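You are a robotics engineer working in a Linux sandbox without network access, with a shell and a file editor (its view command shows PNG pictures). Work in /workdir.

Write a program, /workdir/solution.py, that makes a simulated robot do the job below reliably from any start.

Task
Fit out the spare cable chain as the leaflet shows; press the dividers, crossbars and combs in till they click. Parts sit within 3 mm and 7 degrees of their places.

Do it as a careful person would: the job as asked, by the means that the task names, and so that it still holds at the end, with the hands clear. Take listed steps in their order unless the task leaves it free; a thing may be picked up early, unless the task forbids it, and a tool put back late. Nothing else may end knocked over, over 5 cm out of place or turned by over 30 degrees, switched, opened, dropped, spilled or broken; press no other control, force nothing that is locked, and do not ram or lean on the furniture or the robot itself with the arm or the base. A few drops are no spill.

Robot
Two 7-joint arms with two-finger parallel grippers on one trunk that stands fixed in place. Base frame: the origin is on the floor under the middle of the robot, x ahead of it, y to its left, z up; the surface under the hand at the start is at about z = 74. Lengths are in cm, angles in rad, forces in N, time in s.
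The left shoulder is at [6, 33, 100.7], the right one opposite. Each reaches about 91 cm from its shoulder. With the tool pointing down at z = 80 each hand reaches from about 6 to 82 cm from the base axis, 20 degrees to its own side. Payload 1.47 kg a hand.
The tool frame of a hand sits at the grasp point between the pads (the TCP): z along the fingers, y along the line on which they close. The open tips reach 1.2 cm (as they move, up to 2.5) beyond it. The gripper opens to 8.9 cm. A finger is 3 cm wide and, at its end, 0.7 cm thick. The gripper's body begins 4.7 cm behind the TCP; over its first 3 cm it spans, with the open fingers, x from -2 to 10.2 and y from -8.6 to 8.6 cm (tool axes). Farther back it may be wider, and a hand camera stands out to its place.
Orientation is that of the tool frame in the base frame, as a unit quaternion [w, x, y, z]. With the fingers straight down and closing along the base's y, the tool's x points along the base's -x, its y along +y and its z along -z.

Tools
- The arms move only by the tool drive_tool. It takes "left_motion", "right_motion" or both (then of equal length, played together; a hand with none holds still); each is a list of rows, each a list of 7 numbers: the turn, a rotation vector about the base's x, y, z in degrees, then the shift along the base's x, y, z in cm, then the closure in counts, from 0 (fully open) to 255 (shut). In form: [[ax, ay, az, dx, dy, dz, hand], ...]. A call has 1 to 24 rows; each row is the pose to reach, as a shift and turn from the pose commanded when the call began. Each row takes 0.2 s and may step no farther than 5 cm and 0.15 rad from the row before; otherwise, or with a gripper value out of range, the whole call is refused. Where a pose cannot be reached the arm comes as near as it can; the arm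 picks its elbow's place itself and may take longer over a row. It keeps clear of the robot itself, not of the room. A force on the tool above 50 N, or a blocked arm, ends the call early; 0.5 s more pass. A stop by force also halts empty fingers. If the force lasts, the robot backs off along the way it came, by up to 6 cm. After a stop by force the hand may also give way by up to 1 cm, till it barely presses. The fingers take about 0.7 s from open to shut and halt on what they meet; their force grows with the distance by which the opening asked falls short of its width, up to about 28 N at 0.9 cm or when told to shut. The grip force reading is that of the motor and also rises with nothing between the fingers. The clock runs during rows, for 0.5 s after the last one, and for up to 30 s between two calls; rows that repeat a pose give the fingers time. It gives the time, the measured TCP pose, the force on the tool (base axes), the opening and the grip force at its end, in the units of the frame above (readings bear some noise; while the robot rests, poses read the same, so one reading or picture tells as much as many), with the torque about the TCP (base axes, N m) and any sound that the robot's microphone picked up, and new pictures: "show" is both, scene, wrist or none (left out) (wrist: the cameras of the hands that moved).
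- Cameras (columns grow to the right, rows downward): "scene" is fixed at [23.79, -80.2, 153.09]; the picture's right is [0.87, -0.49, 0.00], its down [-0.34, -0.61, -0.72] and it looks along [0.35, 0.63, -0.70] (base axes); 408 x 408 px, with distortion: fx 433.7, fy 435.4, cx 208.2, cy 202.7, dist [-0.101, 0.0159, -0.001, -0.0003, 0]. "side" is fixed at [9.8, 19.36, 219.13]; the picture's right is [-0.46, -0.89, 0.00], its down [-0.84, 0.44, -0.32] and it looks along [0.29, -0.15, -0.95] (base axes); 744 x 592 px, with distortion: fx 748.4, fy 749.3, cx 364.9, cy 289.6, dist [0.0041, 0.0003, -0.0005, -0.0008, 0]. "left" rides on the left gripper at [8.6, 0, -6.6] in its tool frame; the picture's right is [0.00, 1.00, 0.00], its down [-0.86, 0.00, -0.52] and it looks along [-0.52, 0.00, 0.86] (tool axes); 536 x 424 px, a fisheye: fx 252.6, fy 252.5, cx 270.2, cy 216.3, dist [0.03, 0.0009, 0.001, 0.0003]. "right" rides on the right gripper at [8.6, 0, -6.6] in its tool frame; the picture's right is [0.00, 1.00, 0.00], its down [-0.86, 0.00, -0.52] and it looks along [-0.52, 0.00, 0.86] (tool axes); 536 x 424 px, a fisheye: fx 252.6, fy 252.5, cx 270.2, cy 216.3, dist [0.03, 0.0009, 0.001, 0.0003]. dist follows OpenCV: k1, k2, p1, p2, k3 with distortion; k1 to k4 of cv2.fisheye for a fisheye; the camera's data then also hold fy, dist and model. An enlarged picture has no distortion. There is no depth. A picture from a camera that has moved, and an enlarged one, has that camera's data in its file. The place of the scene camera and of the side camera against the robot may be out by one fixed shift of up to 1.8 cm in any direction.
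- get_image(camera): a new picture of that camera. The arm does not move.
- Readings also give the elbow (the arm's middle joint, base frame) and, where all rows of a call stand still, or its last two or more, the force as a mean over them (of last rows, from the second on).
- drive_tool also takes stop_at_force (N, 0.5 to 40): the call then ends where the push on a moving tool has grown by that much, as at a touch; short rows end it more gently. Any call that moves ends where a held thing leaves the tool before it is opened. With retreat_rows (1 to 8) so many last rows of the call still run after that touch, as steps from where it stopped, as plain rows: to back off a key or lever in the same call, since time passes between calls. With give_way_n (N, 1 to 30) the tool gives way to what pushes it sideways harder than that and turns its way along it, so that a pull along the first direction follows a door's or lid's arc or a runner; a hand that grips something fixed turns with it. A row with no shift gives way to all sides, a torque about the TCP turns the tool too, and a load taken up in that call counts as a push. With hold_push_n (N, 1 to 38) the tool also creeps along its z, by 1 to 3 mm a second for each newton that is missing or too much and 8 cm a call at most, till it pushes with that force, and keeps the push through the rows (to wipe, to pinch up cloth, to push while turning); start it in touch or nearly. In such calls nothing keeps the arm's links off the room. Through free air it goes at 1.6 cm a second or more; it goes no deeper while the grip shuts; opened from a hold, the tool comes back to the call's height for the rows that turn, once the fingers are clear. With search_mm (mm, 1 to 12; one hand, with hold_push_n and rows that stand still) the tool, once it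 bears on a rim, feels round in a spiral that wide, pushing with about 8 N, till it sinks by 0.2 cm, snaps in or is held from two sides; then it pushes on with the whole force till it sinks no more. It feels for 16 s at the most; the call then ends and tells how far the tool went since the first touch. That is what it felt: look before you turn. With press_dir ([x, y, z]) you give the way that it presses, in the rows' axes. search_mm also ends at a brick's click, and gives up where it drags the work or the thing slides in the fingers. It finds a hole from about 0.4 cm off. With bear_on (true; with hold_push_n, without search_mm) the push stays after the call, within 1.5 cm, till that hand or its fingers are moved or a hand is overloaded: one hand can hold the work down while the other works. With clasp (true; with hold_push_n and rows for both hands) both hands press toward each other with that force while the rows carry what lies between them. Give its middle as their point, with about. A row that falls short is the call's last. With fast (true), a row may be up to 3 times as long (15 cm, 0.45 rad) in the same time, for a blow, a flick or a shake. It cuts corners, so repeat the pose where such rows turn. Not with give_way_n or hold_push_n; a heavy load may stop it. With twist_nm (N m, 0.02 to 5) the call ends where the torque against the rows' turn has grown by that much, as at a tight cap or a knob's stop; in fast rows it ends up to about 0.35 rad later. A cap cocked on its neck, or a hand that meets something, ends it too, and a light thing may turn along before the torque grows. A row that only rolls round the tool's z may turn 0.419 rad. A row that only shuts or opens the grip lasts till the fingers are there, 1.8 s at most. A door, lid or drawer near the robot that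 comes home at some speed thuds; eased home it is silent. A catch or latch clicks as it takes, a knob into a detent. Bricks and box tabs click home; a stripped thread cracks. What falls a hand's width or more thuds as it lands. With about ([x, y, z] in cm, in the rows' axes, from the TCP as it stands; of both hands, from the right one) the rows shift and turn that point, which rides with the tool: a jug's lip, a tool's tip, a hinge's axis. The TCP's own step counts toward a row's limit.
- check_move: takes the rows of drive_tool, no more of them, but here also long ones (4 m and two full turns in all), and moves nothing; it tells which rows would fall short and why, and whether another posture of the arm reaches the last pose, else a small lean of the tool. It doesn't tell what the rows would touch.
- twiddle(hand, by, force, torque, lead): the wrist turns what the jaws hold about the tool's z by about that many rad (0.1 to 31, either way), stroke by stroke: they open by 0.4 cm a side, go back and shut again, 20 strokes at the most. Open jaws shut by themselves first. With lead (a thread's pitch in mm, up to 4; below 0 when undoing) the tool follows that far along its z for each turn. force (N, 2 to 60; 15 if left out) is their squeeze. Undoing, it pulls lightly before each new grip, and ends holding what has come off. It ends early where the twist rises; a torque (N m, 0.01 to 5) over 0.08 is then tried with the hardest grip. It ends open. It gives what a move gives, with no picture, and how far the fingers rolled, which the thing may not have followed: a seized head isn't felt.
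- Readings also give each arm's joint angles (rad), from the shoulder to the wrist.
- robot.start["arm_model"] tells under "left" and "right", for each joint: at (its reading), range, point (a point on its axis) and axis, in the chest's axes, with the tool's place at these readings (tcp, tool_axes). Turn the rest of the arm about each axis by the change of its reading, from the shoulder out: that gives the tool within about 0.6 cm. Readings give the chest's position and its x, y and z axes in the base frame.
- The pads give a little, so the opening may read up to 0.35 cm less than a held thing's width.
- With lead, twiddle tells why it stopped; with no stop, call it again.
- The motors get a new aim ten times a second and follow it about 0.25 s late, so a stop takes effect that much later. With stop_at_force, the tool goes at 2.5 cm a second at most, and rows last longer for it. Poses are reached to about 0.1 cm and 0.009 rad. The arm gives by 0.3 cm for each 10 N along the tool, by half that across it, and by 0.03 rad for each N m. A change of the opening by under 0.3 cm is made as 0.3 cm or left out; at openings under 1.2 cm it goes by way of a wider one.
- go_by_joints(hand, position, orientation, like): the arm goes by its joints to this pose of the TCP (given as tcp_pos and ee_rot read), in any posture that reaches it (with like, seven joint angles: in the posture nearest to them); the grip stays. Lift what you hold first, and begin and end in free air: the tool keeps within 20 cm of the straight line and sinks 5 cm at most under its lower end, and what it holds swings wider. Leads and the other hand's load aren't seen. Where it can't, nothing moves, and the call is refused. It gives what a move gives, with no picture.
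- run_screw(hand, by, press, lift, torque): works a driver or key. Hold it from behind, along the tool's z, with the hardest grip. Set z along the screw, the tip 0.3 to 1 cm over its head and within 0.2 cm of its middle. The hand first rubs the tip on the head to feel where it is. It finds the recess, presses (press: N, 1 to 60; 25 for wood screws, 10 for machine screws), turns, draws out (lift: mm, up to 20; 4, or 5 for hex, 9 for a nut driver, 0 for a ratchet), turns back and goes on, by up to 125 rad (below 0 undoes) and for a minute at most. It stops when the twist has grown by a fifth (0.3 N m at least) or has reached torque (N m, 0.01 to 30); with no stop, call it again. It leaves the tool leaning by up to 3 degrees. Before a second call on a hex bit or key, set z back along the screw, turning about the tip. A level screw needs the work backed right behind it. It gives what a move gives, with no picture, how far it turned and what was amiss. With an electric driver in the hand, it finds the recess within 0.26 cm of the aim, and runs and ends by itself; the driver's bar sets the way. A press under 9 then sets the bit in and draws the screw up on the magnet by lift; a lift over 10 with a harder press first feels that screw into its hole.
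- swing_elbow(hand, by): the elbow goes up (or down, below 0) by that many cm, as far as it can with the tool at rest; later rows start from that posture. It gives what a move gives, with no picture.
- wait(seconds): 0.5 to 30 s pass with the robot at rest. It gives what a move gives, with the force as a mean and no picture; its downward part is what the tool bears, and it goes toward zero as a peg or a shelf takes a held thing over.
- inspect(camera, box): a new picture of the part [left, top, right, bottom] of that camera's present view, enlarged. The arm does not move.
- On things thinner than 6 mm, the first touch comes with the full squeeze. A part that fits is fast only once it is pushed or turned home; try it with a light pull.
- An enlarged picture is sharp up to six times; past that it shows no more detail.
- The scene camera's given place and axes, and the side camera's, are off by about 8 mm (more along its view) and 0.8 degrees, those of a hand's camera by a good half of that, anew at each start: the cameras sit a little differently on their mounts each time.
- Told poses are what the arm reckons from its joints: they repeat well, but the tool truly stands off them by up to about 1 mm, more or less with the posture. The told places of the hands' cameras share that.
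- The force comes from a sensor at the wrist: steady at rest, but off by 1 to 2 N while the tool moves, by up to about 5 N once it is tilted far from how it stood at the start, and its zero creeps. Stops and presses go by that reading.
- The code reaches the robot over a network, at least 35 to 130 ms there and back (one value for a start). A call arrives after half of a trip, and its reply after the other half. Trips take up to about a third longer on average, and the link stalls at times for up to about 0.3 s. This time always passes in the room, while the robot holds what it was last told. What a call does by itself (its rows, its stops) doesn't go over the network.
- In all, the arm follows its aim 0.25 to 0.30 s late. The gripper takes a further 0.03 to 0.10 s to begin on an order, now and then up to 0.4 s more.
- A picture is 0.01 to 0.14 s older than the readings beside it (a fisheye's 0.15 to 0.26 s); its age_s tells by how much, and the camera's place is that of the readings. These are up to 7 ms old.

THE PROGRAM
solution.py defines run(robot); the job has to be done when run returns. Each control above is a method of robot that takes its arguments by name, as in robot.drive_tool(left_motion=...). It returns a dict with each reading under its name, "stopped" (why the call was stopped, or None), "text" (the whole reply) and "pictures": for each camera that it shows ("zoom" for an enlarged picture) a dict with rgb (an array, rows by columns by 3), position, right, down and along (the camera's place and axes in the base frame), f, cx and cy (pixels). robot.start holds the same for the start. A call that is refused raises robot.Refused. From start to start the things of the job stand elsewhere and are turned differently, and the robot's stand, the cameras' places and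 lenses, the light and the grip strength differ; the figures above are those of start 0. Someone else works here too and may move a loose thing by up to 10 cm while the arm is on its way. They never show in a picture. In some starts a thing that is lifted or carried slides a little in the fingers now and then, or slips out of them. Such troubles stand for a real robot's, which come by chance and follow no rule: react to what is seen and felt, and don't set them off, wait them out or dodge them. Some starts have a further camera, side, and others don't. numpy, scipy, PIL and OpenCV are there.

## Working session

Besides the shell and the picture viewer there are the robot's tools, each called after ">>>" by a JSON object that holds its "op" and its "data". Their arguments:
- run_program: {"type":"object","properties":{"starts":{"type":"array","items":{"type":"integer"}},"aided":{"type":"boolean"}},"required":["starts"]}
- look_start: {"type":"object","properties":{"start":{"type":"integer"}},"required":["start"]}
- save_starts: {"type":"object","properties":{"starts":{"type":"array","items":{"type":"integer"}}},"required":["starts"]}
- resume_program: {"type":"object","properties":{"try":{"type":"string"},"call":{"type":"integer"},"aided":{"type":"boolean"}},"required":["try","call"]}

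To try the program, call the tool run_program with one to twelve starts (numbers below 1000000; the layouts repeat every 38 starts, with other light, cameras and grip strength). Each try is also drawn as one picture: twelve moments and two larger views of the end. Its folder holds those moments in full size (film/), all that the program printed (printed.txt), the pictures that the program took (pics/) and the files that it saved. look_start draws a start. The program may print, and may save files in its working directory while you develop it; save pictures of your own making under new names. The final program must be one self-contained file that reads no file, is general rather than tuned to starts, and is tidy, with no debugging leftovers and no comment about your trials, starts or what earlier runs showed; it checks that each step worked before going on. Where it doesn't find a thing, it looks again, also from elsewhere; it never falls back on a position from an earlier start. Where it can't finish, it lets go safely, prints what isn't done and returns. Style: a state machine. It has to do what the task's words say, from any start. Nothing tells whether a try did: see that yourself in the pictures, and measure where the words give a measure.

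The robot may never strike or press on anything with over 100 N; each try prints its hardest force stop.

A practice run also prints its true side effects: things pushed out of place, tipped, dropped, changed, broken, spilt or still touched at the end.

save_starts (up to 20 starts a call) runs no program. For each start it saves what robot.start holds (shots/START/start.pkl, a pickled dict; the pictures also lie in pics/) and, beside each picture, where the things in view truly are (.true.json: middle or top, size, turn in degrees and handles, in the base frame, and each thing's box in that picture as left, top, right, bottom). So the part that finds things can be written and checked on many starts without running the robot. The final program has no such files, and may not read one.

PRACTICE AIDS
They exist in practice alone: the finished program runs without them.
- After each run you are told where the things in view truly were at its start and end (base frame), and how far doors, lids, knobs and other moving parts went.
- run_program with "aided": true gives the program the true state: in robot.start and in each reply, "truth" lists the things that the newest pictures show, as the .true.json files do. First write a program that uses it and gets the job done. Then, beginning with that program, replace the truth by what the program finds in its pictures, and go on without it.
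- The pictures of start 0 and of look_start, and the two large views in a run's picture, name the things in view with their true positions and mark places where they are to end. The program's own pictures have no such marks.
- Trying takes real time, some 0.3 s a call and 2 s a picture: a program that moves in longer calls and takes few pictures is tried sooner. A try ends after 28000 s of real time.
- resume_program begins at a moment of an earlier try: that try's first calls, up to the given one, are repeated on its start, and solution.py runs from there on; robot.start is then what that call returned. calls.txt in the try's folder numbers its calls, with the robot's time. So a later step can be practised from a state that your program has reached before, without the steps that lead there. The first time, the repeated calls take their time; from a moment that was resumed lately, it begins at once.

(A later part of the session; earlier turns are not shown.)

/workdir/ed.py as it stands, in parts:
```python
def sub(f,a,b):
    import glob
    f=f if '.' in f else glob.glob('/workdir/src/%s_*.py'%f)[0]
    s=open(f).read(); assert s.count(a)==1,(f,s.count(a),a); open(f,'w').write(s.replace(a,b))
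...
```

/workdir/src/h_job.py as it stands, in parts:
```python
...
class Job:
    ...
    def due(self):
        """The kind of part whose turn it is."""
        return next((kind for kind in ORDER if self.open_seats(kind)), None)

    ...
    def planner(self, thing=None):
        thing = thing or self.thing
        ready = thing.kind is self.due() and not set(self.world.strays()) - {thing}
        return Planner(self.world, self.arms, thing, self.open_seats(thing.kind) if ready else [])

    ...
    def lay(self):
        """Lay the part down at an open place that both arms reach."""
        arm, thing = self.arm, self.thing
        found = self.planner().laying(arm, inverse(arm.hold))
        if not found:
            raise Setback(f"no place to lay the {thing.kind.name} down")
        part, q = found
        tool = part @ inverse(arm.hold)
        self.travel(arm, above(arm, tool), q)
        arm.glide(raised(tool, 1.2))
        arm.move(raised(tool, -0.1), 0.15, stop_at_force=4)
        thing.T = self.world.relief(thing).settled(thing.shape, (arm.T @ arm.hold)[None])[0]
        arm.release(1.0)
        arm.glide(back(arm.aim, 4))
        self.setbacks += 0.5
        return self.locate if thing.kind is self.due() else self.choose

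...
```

```bash
cd /workdir && ./lg.sh 021_start24 | cut -c1-170 | head -70; cat rp.py; cat lg.sh
```

```text
== calibrate  call 0 cpu 0 setbacks 0
== survey  call 24 cpu 1 setbacks 0
    update ('[61.29  9.91 74.  ] r[ 0.   0.  -0.2]', 16, 'leafl [95.5 11.3 73.9] 0.68 | divid [ 53.8 -25.9  74. ] 0.73 | comb  [76.2 10.  74. ] 0.68 | shelf [ 61.1 -24.3 
== choose  call 73 cpu 16 setbacks 0
== locate divider call 73 cpu 16 setbacks 0
    refit_chain True 0.63 n655 moved [ 0.17  0.14 -0.01] now [61.45 10.05 73.99] r[ 0.   0.  -0.1] (0.1s)
    relocate True 0.76 d[-0.04 -0.13  0.04] r[-1.3  2.  -0.1] at [60.49 -2.99 75.5 ] tilt 89 truth-d [ 0.11 -0.01  0.1 ] tilt 90 (0.4s)
== decide divider call 81 cpu 16 setbacks 0
    pick right lay pinch3 cost 9.7 gap 1.3 tilt 6 bite 0.50 (0.6s)
== pick divider call 81 cpu 17 setbacks 0
    verify 0.87 n267 d[-0.   -0.01  0.06] r[ 0.2 -1.3 -0.1] truth-d [0.11 0.   0.04] tilt 90 (0.0s)
== measure divider call 92 cpu 17 setbacks 0
    see 0.67 n234 d[ 0.06  0.03 -0.16] r[ 1.4  1.  -1.8] hold [-0.15  0.01  1.94] truth-d [0.01 0.01 0.07] tilt 87 (0.1s)
== lay divider call 94 cpu 17 setbacks 0
== locate divider call 99 cpu 17 setbacks 0.5
    relocate True 0.73 d[-0.17  0.16 -0.04] r[  84.7 -156.9   22. ] at [35.85  0.17 74.43] tilt 97 truth-d [ 0.05  0.03 -0.03] tilt 97 (0.5s)
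== decide divider call 107 cpu 18 setbacks 0.5
    pick left lay pinch0 cost 9.0 gap 1.3 tilt 7 bite 0.78 (0.2s)
== pick divider call 107 cpu 18 setbacks 0.5
    verify 0.72 n267 d[ 0.03  0.06 -0.  ] r[ 0.2 -0.1  0.2] truth-d [ 0.02 -0.03 -0.03] tilt 97 (0.0s)
== measure divider call 118 cpu 18 setbacks 0.5
    see 0.65 n184 d[-0.19  0.01  0.22] r[ 0.  -0.1  0. ] hold [-0.43  0.    2.44] truth-d [ 0.09 -0.13  0.22] tilt 97 (0.1s)
== lay divider call 120 cpu 18 setbacks 0.5
== locate divider call 125 cpu 19 setbacks 1.0
    relocate True 0.75 d[-0.03 -0.16 -0.01] r[-0.1  0.1 -0.2] at [35.96 -0.2  74.43] tilt 97 truth-d [ 0.14 -0.   -0.03] tilt 97 (0.5s)
== decide divider call 136 cpu 19 setbacks 1.0
    pick left lay pinch0 cost 9.0 gap 1.3 tilt 7 bite 0.78 (0.3s)
== pick divider call 136 cpu 20 setbacks 1.0
    verify 0.69 n267 d[ 0.1  -0.02 -0.  ] r[0.2 0.1 0.1] truth-d [ 0.04  0.01 -0.03] tilt 97 (0.0s)
== measure divider call 147 cpu 20 setbacks 1.0
    see 0.65 n183 d[-0.23  0.04  0.19] r[-0.1 -0.5 -0.2] hold [-0.52  0.    2.4 ] truth-d [ 0.13 -0.17  0.26] tilt 97 (0.1s)
== lay divider call 149 cpu 20 setbacks 1.0
== locate divider call 154 cpu 20 setbacks 1.5
    relocate True 0.75 d[ 0.11 -0.15 -0.01] r[-0.  -0.1 -1.1] at [36.11 -0.24 74.43] tilt 97 truth-d [ 0.09  0.04 -0.03] tilt 97 (0.5s)
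== decide divider call 163 cpu 21 setbacks 1.5
    pick left lay pinch0 cost 8.9 gap 1.3 tilt 7 bite 0.78 (0.3s)
== pick divider call 163 cpu 21 setbacks 1.5
    verify 0.71 n268 d[ 0.03 -0.   -0.  ] r[-0.   0.1  0. ] truth-d [ 0.06  0.04 -0.03] tilt 97 (0.0s)
== measure divider call 174 cpu 21 setbacks 1.5
    see 0.67 n181 d[0.01 0.02 0.09] r[ 0.3 -0.2 -0.5] hold [-0.35  0.01  2.31] truth-d [ 0.01 -0.11  0.17] tilt 97 (0.1s)
== lay divider call 176 cpu 21 setbacks 1.5
== locate divider call 181 cpu 22 setbacks 2.0
    relocate True 0.75 d[ 0.   -0.07 -0.01] r[ 0.1 -0.3 -0.6] at [35.96 -0.06 74.43] tilt 97 truth-d [ 0.14 -0.04 -0.03] tilt 97 (0.6s)
== decide divider call 190 cpu 22 setbacks 2.0
    pick left lay pinch0 cost 9.0 gap 1.3 tilt 7 bite 0.78 (0.3s)
== pick divider call 190 cpu 23 setbacks 2.0
    verify 0.72 n268 d[ 0.   -0.06 -0.  ] r[-0.   0.2  0.2] truth-d [ 0.13  0.02 -0.03] tilt 97 (0.0s)
== measure divider call 201 cpu 23 setbacks 2.0
    see 0.68 n184 d[-0.17 -0.01  0.19] r[ 0.3 -0.6  0.4] hold [-0.53 -0.    2.42] truth-d [ 0.14 -0.19  0.31] tilt 97 (0.1s)
== lay divider call 203 cpu 23 setbacks 2.0
== locate divider call 208 cpu 23 setbacks 2.5
    relocate True 0.76 d[ 0.07 -0.15 -0.  ] r[0.1 0.1 0.6] at [36.09 -0.15 74.43] tilt 97 truth-d [ 0.11 -0.05 -0.03] tilt 97 (0.6s)
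== decide divider call 217 cpu 24 setbacks 2.5
    pick left lay pinch0 cost 8.9 gap 1.3 tilt 7 bite 0.78 (0.3s)
== pick divider call 217 cpu 24 setbacks 2.5
    verify 0.74 n267 d[-0.01 -0.   -0.06] r[0.1 0.2 0.6] truth-d [ 0.12 -0.05  0.03] tilt 97 (0.0s)
== measure divider call 228 cpu 24 setbacks 2.5
    see 0.65 n176 d[-0.   -0.02  0.  ] r[-0.   0.  -0.1] hold [-0.32  0.    2.16] truth-d [-0.05  0.01  0.05] tilt 97 (0.1s)
== lay divider call 230 cpu 25 setbacks 2.5
== locate divider call 235 cpu 25 setbacks 3.0
    relocate True 0.77 d[-0.05  0.   -0.01] r[-0.  -0.1 -0.4] at [35.96  0.05 74.43] tilt 97 truth-d [ 0.04 -0.05 -0.03] tilt 97 (0.6s)
== decide divider call 244 cpu 26 setbacks 3.0
    pick left lay pinch0 cost 9.0 gap 1.3 tilt 7 bite 0.78 (0.3s)
== pick divider call 244 cpu 26 setbacks 3.0
    verify 0.71 n268 d[-0.01 -0.06 -0.  ] r[-0.1  0.2  0.3] truth-d [ 0.05  0.01 -0.03] tilt 97 (0.0s)
== measure divider call 255 cpu 26 setbacks 3.0
    see 0.65 n182 d[-0.15 -0.01  0.14] r[-1.5 -0.3 -0.1] hold [-0.48  0.01  2.36] truth-d [ 0.17 -0.22  0.24] tilt 97 (0.1s)
== lay divider call 257 cpu 26 setbacks 3.0
== locate divider call 262 cpu 26 setbacks 3.5
    relocate True 0.74 d[ 0.01 -0.11 -0.01] r[-0.   0.1 -0.2] at [36.01 -0.16 74.43] tilt 97 truth-d [ 0.09 -0.04 -0.03] tilt 97 (0.6s)
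# replay helper: exec(open('rp.py').read()); job=replay(run,call,until)
OFFLINE=True
exec(open('/workdir/dv.py').read()); exec(compile(open('/workdir/hooks.py').read(),'hooks.py','exec')); hook_states()
class Done(BaseException): pass
def rundir(r): return sorted(glob.glob('/workdir/runs/%03d_start%s'%(int(str(r).split('_')[0]),str(r).split('_')[1]+'*' if '_' in str(r) else '*')))[0]
def tape(r):
    out=[]
    with open(rundir(r)+'/tape.pkl','rb') as f:
        try:
            while True: out.append(pickle.load(f))
        except EOFError: pass
    return out
def unpackr(r): return {**r,'pictures':{k:{**p,'rgb':cv2.imdecode(p['rgb'],1)} for k,p in r['pictures'].items()}}
class Tape:
    class Refused(Exception): pass
    def __init__(s,r,n,until): s.t=[e for e in tape(r) if e[0]>n or (e[0]==n and isinstance(e[2],str))]; s.until=until; s.last=None
    def __getattr__(s,tool):
        def f(**a):
            if not s.t or s.t[0][0]>s.until: raise Done('end of tape')
            if tool=='drive_tool' and s.t[0][1]!=tool and s.last: return {**s.last,'stopped':None,'text':''}
            while tool!='drive_tool' and s.t[0][1]=='drive_tool' and len(s.t)>1: s.t.pop(0)
            n,t,r=s.t.pop(0); NCALL[0]=n-(not isinstance(r,str)); s.last=r
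            if t!=tool: raise Done('diverged at %d: %s instead of %s'%(n,tool,t))
            if isinstance(r,str): raise s.Refused(r)
            return unpackr(r)
        return f
def state(r,n,name='',until=9999):
    f=[f for f in sorted(glob.glob(rundir(r)+'/st/*%s.pkl'%name),key=os.path.getmtime) if int(os.path.basename(f)[:4])<=n]
    n0=int(os.path.basename(f[-1])[:4]); f=[g for g in f if int(os.path.basename(g)[:4])==n0][0]
    return load_state(f,Tape(r,n0,until))
def replay(r,n,until,name=''):
    job=state(r,n,name,until)
    try: job.run()
    except Done as e: log(e)
    return job
def showfits(fits=None,size=420,cols=4,gamma=.6,out='v/a.png'):
    ims=[]
    for n,name,f in FITS if fits is None else fits:
        for k,v in enumerate(f.views):
            im=overlay(v,[(f.shapes[k] if isinstance(f.shapes,list) else f.shapes,f.T)],gamma,size/v.size.max()); cv2.putText(im,'%d %s %.2f'%(n,name,f.score),(2,14),0,.5,(255,0,255),1); ims.append(im[:size,:size])
    mont(ims,out,min(cols,len(ims)))
#!/bin/bash
# lg.sh RUN [all]  : condensed log
d=$(ls -d /workdir/runs/$1* | tail -1)
if [ -z "$2" ]; then grep -v "^#" $d/log.txt | cut -c1-230; else awk -v a=$2 -v b=$3 '/^#[0-9]/{n=substr($1,2)+0} n>=a&&n<=b' $d/log.txt | grep -v " pic " | sed 's/stopped in row \([0-9]*\) ([a-z]* hand): /STOP\1 /; s/the force on the tool changed by as much as was asked.*got/force/; s/; the commanded pose is now the measured one//; s/.stop_at_force./sf/' | cut -c1-260; fi
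```

```bash
cd /workdir && cat ed.py && python - <<'E'
exec(open('ed.py').read())
sub('h','return self.locate if thing.kind is self.due() else self.choose','return self.locate if self.planner().seats else self.choose')
E
./lg.sh 021_start2 | grep -n -B8 -A12 '^!!' | cut -c1-190; echo ------; ./lg.sh 021_start10 | grep -B8 -A12 '^!!' | cut -c1-190
```

```text
def sub(f,a,b):
    import glob
    f=f if '.' in f else glob.glob('/workdir/src/%s_*.py'%f)[0]
    s=open(f).read(); assert s.count(a)==1,(f,s.count(a),a); open(f,'w').write(s.replace(a,b))
def between(f,a,b,new):
    import glob
    f=f if '.' in f else glob.glob('/workdir/src/%s_*.py'%f)[0]
    s=open(f).read(); assert s.count(a)==1,(f,s.count(a),a); i=s.index(a); j=s.index(b,i+1) if b else len(s); open(f,'w').write(s[:i]+new+s[j:])
288-    pick left lay pinch0 cost 9.0 gap 1.3 tilt 7 bite 0.78 (0.3s)
289-== pick divider call 922 cpu 64 setbacks 15.5
290-    verify 0.69 n267 d[ 0.04 -0.06  0.06] r[-0.1  0.1  0.3] truth-d [ 0.08  0.01 -0.09] tilt 97 (0.0s)
291-== measure divider call 933 cpu 64 setbacks 15.5
292-    see 0.62 n185 d[-0.23 -0.02  0.22] r[ 0.6 -0.2  0. ] hold [-0.53  0.    2.43] truth-d [ 0.08 -0.23  0.31] tilt 97 (0.1s)
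293-== lay divider call 935 cpu 64 setbacks 15.5
294-== locate divider call 940 cpu 64 setbacks 16.0
295-== finish divider call 940 cpu 64 setbacks 16.0
296:!! Not done: 4 x divider
297:!! Not done: 2 x shelf
298:!! Not done: 5 x crossbar
299:!! Not done: 2 x comb
300-END cpu 64 calls 942 pics 160 clicks 0
------
== choose crossbar call 669 cpu 44 setbacks 0
== locate crossbar call 669 cpu 44 setbacks 0
    refit_chain True 0.79 n654 moved [-0.11 -0.08 -0.01] now [56.47 -0.1  73.98] r[-0.1  0.   0. ] (0.1s)
    relocate True 0.87 d[ 0.05 -0.04 -0.07] r[-4.8 -1.  -0.1] at [53.6  22.88 74.59] tilt 5 truth-d [0.   0.12 0.11] tilt 0 (0.3s)
== decide crossbar call 676 cpu 45 setbacks 0
    pick left set pinch0 cost 3.0 gap 0.5 tilt 5 bite 0.63 (0.5s)
== pick crossbar call 676 cpu 45 setbacks 0
    verify 0.90 n190 d[ 0.02 -0.   -0.  ] r[0.1 0.2 0. ] truth-d [-0.01  0.13  0.11] tilt 0 (0.0s)
!! pick: the crossbar is caught or has slipped
== recover crossbar call 685 cpu 45 setbacks 1
== choose  call 687 cpu 45 setbacks 1
== survey  call 687 cpu 45 setbacks 1
    update ('[56.47 -0.1  73.98] r[-0.1  0.   0. ]', 16, 'leafl [90.5 -1.9 74.1] 0.70 | divid [ 55.1 -32.9  74. ] 0.79 | comb  [71.1  0.  74. ] 0.66 | comb [ 73.4 -16.4  74.6] 0.87 | comb [6
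== choose  call 736 cpu 49 setbacks 1
== locate crossbar call 736 cpu 49 setbacks 1
    relocate True 0.79 d[0.03 0.09 0.  ] r[-0.  -0.   0.1] at [52.74 27.22 74.68] tilt 180 truth-d [ 0.06 -0.02  0.02] tilt 180 (0.3s)
== decide crossbar call 744 cpu 50 setbacks 1
    pick left pass pinch0 cost 4.2 gap 1.3 tilt 0 bite 0.50 (1.5s)
== pick crossbar call 744 cpu 51 setbacks 1
    verify 0.81 n265 d[-0.02 -0.01 -0.07] r[-0.  -0.3 -0.1] truth-d [ 0.08 -0.01  0.09] tilt 180 (0.0s)
== measure crossbar call 756 cpu 51 setbacks 1
--
    verify 0.81 n286 d[ 0.01  0.   -0.01] r[ 0.2  0.  -0. ] truth-d [ 0.04 -0.    0.08] tilt 97 (0.0s)
== locate comb call 935 cpu 63 setbacks 2.0
    refit_chain True 0.70 n427 moved [-0.08 -0.    0.  ] now [56.5   0.01 74.01] r[-0.  0.  0.] (0.1s)
    relocate True 0.82 d[-0.19  0.13 -0.13] r[-1.  -2.9 10. ] at [65.37 12.71 74.7 ] tilt 94 truth-d [ 0.03 -0.01  0.  ] tilt 94 (0.4s)
== decide comb call 944 cpu 64 setbacks 2.0
    pick None (0.0s)
    nudge ('cost 4.6', 'left', array([ 0., -2.]), 'tilt 0', 'moves', array([-0.1, -1. ]), 'turn 10') (1.1s)
== nudge comb call 944 cpu 65 setbacks 2.0
!! nudge: the left arm fell 0.4 cm and 0 degrees short
== recover comb call 948 cpu 65 setbacks 3.0
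== locate comb call 949 cpu 65 setbacks 3.0
    refit_chain True 0.70 n426 moved [-0.01 -0.02 -0.01] now [56.49 -0.02 74.  ] r[-0.  0.  0.] (0.1s)
    relocate True 0.83 d[-0.01 -0.02 -0.01] r[-0.1  0.1 -0. ] at [65.36 12.69 74.69] tilt 94 truth-d [0.04 0.01 0.01] tilt 94 (0.4s)
== decide comb call 956 cpu 66 setbacks 3.0
    pick None (0.0s)
    nudge ('cost 5.3', 'left', array([0., 8.]), 'tilt 22', 'moves', array([0.1, 7.2]), 'turn 7') (1.1s)
== nudge comb call 956 cpu 67 setbacks 3.0
    verify 0.84 n297 d[ 0.04 -0.06 -0.  ] r[-0.1  0.2  0.1] truth-d [-0.01  0.07  0.01] tilt 94 (0.0s)
== locate comb call 966 cpu 67 setbacks 3.5
    refit_chain True 0.71 n367 moved [-0.05 -0.07 -0.03] now [56.43 -0.08 73.98] r[-0.1  0.   0. ] (0.1s)
    relocate True 0.85 d[-0.15  0.27 -0.01] r[0.3 0.2 6.7] at [65.36 20.16 74.68] tilt 94 truth-d [0.04 0.04 0.02] tilt 94 (0.4s)
```

```bash
cd /workdir && cat src/a_base.py src/f_arm.py
```

```text
"""Fit out the spare cable chain: four dividers, two shelves, five crossbars, two combs.

The hand cameras are calibrated on their own fingers and survey the table. Parts are located by
fitting their edges to the pictures, grasps are planned against a height map, and a part that
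does not lie as it has to go in is passed from one hand to the other. A state machine (Job)
leads each part through look, pick, pass, set, press and check.
"""
import itertools
from functools import cached_property, lru_cache

import cv2
import numpy as np
from scipy import ndimage
from scipy.spatial import ConvexHull
from scipy.spatial.transform import Rotation

# ---------------------------------------------------------------------------
# Poses are 4 x 4 matrices (or stacks of them) in the base frame; lengths are in cm.
# ---------------------------------------------------------------------------
HANDS = ("left", "right")
X, Y, Z = np.eye(3)
RANDOM = np.random.default_rng(0)


def unit(v):
    v = np.asarray(v, float)
    return v / np.maximum(np.linalg.norm(v, axis=-1, keepdims=True), 1e-12)


def pose(rot=np.eye(3), pos=np.zeros(3)):
    rot, pos = np.asarray(rot), np.asarray(pos)
    T = np.zeros(np.broadcast_shapes(rot.shape[:-2], pos.shape[:-1]) + (4, 4))
    T[..., :3, :3], T[..., :3, 3], T[..., 3, 3] = rot, pos, 1
    return T


def shift(*pos):
    return pose(pos=np.hstack(pos))


def twist(v):
    """The pose of a rotation vector v[:3] (rad) and a shift v[3:]."""
    v = np.array(v, float)
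    return pose(Rotation.from_rotvec(v[..., :3]).as_matrix(), v[..., 3:])


def untwist(T):
    return np.concatenate([Rotation.from_matrix(T[..., :3, :3]).as_rotvec(), T[..., :3, 3]], -1)


def turn(axis, degrees):
    return pose(Rotation.from_rotvec(np.radians(degrees)[..., None] * unit(axis)).as_matrix())


def inverse(T):
    R = np.swapaxes(T[..., :3, :3], -1, -2)
    return pose(R, -(R @ T[..., :3, 3:])[..., 0])


def apply(T, points):
    moved = np.asarray(points, float) @ np.swapaxes(T[..., :3, :3], -1, -2)
    return moved + (T[:3, 3] if T.ndim == 2 else T[:, None, :3, 3])


def frame(z, y, pos=np.zeros(3)):
    """The pose whose z axis is z and whose y axis is as near y as can be."""
    z = unit(z)
    x = unit(np.cross(y, z))
    return pose(np.stack(np.broadcast_arrays(x, np.cross(z, x), z), -1), pos)


def gap(A, B):
    """Distance (cm) and angle (degrees) between two poses."""
    v = untwist(inverse(A) @ B)
    return np.linalg.norm(v[..., 3:], axis=-1), np.degrees(np.linalg.norm(v[..., :3], axis=-1))


def blend(A, B, share):
    """The pose (or poses) that share of the way from A to B."""
    share = np.asarray(share, float)[..., None]
    v = Rotation.from_matrix(B[:3, :3] @ A[:3, :3].T).as_rotvec()
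    return pose(Rotation.from_rotvec(v * share).as_matrix() @ A[:3, :3], A[:3, 3] + share * (B - A)[:3, 3])


def angle(a, b):
    return np.degrees(np.arccos(np.clip((unit(a) * unit(b)).sum(-1), -1, 1)))


def scatter(T, spread, count):
    """T itself and random poses round it; spread holds six deviations in T's own frame."""
    steps = RANDOM.normal(size=(count, 6)) * spread
    steps[0] = 0
    return T @ twist(steps)


DOWN = turn(Y, 180)
HALF_TURN = turn(Z, 180)


# ---------------------------------------------------------------------------
# The arms
# ---------------------------------------------------------------------------
class Setback(Exception):
    """A step did not work out; the job has to take stock."""


class Refusal(Setback):
    """The robot would not do a move."""


class Kinematics:
    REST = np.array([0, 0, 0, 1.8, 0, 1.2, 0.0])
    EASE = np.array([0.3, 0.3, 1.0, 0.3, 0.6, 0.3, 0.2])      # how much each joint should stay near its rest
    SPAN = 64.4                                               # from shoulder to wrist, at the most
    YIELD = 1.7 / np.array([1500, 1500, 1000, 1000, 1000, 800, 800])  # rad for each N m

    def __init__(self, model, chest):
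        self.at = np.array(model["at"])
        self.low, self.high = np.array(model["range"]).T
        self.points = apply(chest, model["point"])
        self.axes = unit(model["axis"]) @ chest[:3, :3].T
        axes = np.array(model["tool_axes"])
        self.tool = chest @ frame(axes[2], axes[1], model["tcp"])
        self.skew = np.array([np.cross(np.eye(3), axis) for axis in self.axes])
        self.shoulder = self.points[1]

    def forward(self, q):
        """Tool poses, and points on the joints' axes and these axes, for rows of joint angles."""
        q = (np.atleast_2d(q) - self.at)[..., None, None]
        steps = np.eye(3) + np.sin(q) * self.skew + (1 - np.cos(q)) * (self.skew @ self.skew)
        R, t = np.tile(np.eye(3), (len(q), 1, 1)), np.zeros((len(q), 3))
        points, axes = np.empty((2, len(q), 7, 3))
        for j in range(7):
            points[:, j], axes[:, j] = R @ self.points[j] + t, R @ self.axes[j]
            R = R @ steps[:, j]
            t = points[:, j] - R @ self.points[j]
        return pose(R, t) @ self.tool, points, axes

    def solve(self, goals, q, steps, relax=0.0):
        """Joint angles for the goals, starting from q, and which of them get there."""
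        for k in range(steps):
            T, points, axes = self.forward(q)
            turned = Rotation.from_matrix(goals[:, :3, :3] @ T[:, :3, :3].transpose(0, 2, 1)).as_rotvec()
            error = np.c_[(goals - T)[:, :3, 3] / 30, turned]
            Jt = np.concatenate([np.cross(axes, T[:, None, :3, 3] - points) / 30, axes], 2)
            J = Jt.transpose(0, 2, 1)
            drift = (relax * (k < steps - 8) * self.EASE * (self.REST - q))[..., None]
            step = (drift + Jt @ np.linalg.solve(J @ Jt + 1e-3 * np.eye(6), error[..., None] - J @ drift))[..., 0]
            step /= np.maximum(1, np.abs(step).max(1, keepdims=True) / 0.6)
            q = np.clip(q + step, self.low + 0.08, self.high - 0.08)
        return q, np.linalg.norm(error, axis=1) < 0.003

    def stretch(self, T):
        """How far from the shoulder the wrist has to be at least, with the tool at T."""
        line = T[..., :3, 3] - self.shoulder
        along = (line * T[..., :3, 2]).sum(-1)
        return np.hypot(along - 24.7, np.linalg.norm(np.cross(line, T[..., :3, 2]), axis=-1) - 7.6)

    def postures(self, paths):
        """For each path of tool poses the easiest joint angles to begin it with, and their strain
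        (infinite where the path cannot be followed)."""
        seeds = np.array([self.REST + [a, 0.3, 0, 0, 0, 0, b] for a in (-0.5, 0.5) for b in (-2.2, 0, 2.2)])
        paths = np.repeat(paths, len(seeds), 0)
        first, good = self.solve(paths[:, 0], np.tile(seeds, (len(paths) // len(seeds), 1)), 32, 0.3)
        q, strain = first, 0
        for k in range(paths.shape[1]):
            if k:
                before, (q, there) = q, self.solve(paths[:, k], q, 10)
                good &= there & (np.abs(q - before).max(1) < 1.2)
            good &= self.stretch(paths[:, k]) < self.SPAN
            cramped = np.maximum(0.35 - np.minimum(q - self.low, self.high - q), 0).sum(1)
            strain = np.maximum(strain, 0.3 * (((q - self.REST) * self.EASE) ** 2).sum(1) + 3 * cramped
                                + 0.1 * np.maximum(self.stretch(paths[:, k]) - self.SPAN + 4, 0) ** 2)
        strain = np.where(good, strain, np.inf).reshape(-1, len(seeds))
        return first.reshape(-1, len(seeds), 7)[np.arange(len(strain)), strain.argmin(1)], strain.min(1)

    def give(self, q, force):
        """The turn (rad) and shift (cm) by which the arm gives under a force (N) on the tool."""
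        T, points, axes = (value[0] for value in self.forward(q))
        lever = np.cross(axes, T[:3, 3] - points)
        bend = self.YIELD * (lever @ force) / 100
        return np.r_[bend @ axes, bend @ lever]


class Link:
    """The line to the robot, with its latest readings and the clicks and pops heard so far."""

    def __init__(self, robot):
        self.robot, self.readings = robot, dict(robot.start)
        self.clicks, self.pops, self.settled = 0, 0, True

    def call(self, tool, **arguments):
        try:
            reply = getattr(self.robot, tool)(**arguments)
        except self.robot.Refused as refusal:
            raise Refusal(f"{tool} was refused: {refusal}") from None
        self.readings.update(reply)
        self.settled = tool in ("wait", "inspect")
        heard = " ".join(line for line in reply["text"].splitlines() if line.startswith("heard"))
        self.clicks += heard.count("snap") + heard.count("click")
        self.pops += heard.count("pop")
        return reply

    def settle(self):
        if not self.settled:
            self.call("wait", seconds=0.5)


class Arm:
    def __init__(self, link, hand):
        self.link, self.hand = link, hand
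        self.side = 1 if hand == "left" else -1
        start = link.readings
        self.joints = Kinematics(start["arm_model"][hand],
                                 pose(np.transpose(start["chest axes"]), start["chest position"]))
        self.lens = {key: start["pictures"][hand][key] for key in ("f", "cx", "cy")}
        self.frame_size = np.array(start["pictures"][hand]["rgb"].shape[1::-1])
        self.home = shift(36, 40 * self.side, 100) @ HALF_TURN @ DOWN
        self.aim, self.closure = self.T, 0
        self.mount, self.white = MOUNT, None
        self.load = self.pinch = None       # the part in the hand, and how it is held
        self.hold = self.expected = None    # its pose in the tool's frame: as last seen, and as it was gripped

    def reading(self, name):
        return np.array(self.link.readings[f"{self.hand}_{name}"], float)

    @property
    def T(self):
        return pose(Rotation.from_quat(np.roll(self.reading("ee_rot"), -1)).as_matrix(), self.reading("tcp_pos"))

    @property
    def q(self):
        return self.reading("joint angles")

    @property
    def opening(self):
        return float(self.reading("width"))

    def rows(self, poses):
        turns = Rotation.from_matrix(poses[:, :3, :3] @ self.aim[:3, :3].T).as_rotvec(degrees=True)
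        return np.c_[turns, poses[:, :3, 3] - self.aim[:3, 3], [self.closure] * len(poses)].tolist()

    def move(self, goal, step=3.5, **options):
        """Go straight to the goal, at step cm a row. Tells why the move was stopped, if it was."""
        start = self.aim
        length, degrees = gap(start, goal)
        count = int(max(length / step, degrees / 7.5)) + 1
        poses = blend(start, goal, np.arange(1, count + 1) / count)
        for k in range(0, count, 24):
            reply = self.link.call("drive_tool", **{f"{self.hand}_motion": self.rows(poses[k:k + 24])}, **options)
            self.aim = poses[k:k + 24][-1]
            if reply["stopped"]:
                line = (goal - start)[:3, 3]
                self.aim = blend(start, goal, (self.T - start)[:3, 3] @ line / (line @ line)) if length > 0.1 else self.T
                return reply["stopped"]
        return None

    def glide(self, goal, step=3.5):
        """Go straight to the goal through free air."""
        for _ in range(2):
            length, degrees = gap(self.aim, self.T)
            if length > 0.09 or degrees > 0.7:
                self.aim = self.T
            stopped = self.move(goal, step)
            length, degrees = gap(goal, self.T)
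            if stopped:
                raise Setback(f"the {self.hand} arm was stopped: {stopped}")
            if length < 0.12 and degrees < 1:
                return
        if length > 0.4 or degrees > 2.5:
            raise Setback(f"the {self.hand} arm fell {length:.1f} cm and {degrees:.0f} degrees short")

    def swing(self, goal, q):
        """Go to the goal by the joints."""
        turned = Rotation.from_matrix(goal[:3, :3]).as_quat()
        reply = self.link.call("go_by_joints", hand=self.hand, position=goal[:3, 3].tolist(),
                               orientation=np.roll(turned, 1).tolist(), like=q.tolist())
        self.aim = goal if gap(goal, self.T)[0] < 0.15 else self.T
        if reply["stopped"]:
            raise Setback(f"the {self.hand} arm was stopped: {reply['stopped']}")

    def bear(self, force):
        """Move the aim so that the tool, which rests on something, bears on it straight down with that force."""
        give = 0.85 * self.joints.give(self.q, force * Z - self.reading("force"))
        self.move(pose(twist(-give)[:3, :3] @ self.aim[:3, :3], self.aim[:3, 3] - give[3:]), 1.0)

    def jaws(self, opening):
        self.closure = int(np.clip(round((OPEN - opening) / PER_COUNT), 0, 255)) if opening > 0 else 255
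        self.link.call("drive_tool", **{f"{self.hand}_motion": self.rows(np.array([self.aim] * 2))})

    def holds(self, pinch):
        return abs(self.opening - pinch.width) < min(0.35, 0.6 * pinch.width)

    def grip(self, thing, pinch, hold):
        """Shut the jaws on a part, which should then sit at hold in the tool's frame."""
        wide = self.opening
        self.jaws(0)
        if not self.holds(pinch):
            missed = self.opening
            self.jaws(wide)
            raise Setback(f"the jaws shut to {missed:.1f} cm on the {thing.kind.name}, not to {pinch.width:.1f}")
        self.load, self.pinch, self.hold, self.expected = thing, pinch, hold, hold

    def release(self, by):
        self.jaws(self.opening + by)
        self.load = self.pinch = self.hold = None

    def measure(self):
        """Find from a picture how the part sits between the pads."""
        shape, pinch = self.load.shape, self.pinch
        if not self.holds(pinch):
            raise Setback(f"the {self.load.kind.name} has slipped")
        view = self.zoom((self.T @ self.hold)[:3, 3], shape.radius + 1.0)
        view = View(view.rgb, view.f, view.centre, self.mount, gripper(np.eye(4), pinch.width - 0.1), self.white)
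        fit = pinch.see(view, self.expected, self.load.kind.colour)
        if fit.score < 0.4:
            raise Setback(f"the {self.load.kind.name} is not seen in the hand")
        self.hold = fit.T
        if apart(shape, fit.T, self.expected) > 0.3:
            self.expected = fit.T

    def picture(self, box_):
        self.link.settle()
        picture = self.link.call("inspect", camera=self.hand, box=[int(edge) for edge in box_])["pictures"]["zoom"]
        blockers = gripper(self.T, self.opening) + ([(self.load.shape, self.T @ self.hold)] if self.load else [])
        return View(picture["rgb"], picture["f"], (picture["cx"], picture["cy"]), self.T @ self.mount, blockers,
                    self.white)

    def zoom(self, point, radius):
        """An enlarged picture of what lies within radius of the point."""
        local = apply(inverse(self.T @ self.mount), point)
        off_axis = np.radians(angle(local, Z))
        middle = [self.lens["cx"], self.lens["cy"]] + unit(local[:2]) * self.lens["f"] * off_axis * (1 + 0.03 * off_axis ** 2)
        half = np.clip(self.lens["f"] * np.arctan(radius / np.linalg.norm(local)), 40, 190)
        middle = np.clip(middle, half + 1, self.frame_size - half - 1)
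        return self.picture([*(middle - half), *(middle + half)])

    def calibrate(self):
        """Find the camera's mount from how the fingers look to it, against the bare table."""
        views, openings = [], []
        for opening, boxes in ((2.6, [(200, 240, 340, 380)]), (5.7, [(180, 215, 360, 395)]),
                               (OPEN, [(120, 250, 250, 380), (290, 250, 420, 380)])):
            self.jaws(opening)
            for box_ in boxes:
                view = self.picture(box_)
                views.append(View(view.rgb, view.f, view.centre, MOUNT))
                openings.append(self.opening)
        mount = calibrate(views, openings)
        if mount is not None:
            self.mount = mount
        return mount is not None
```

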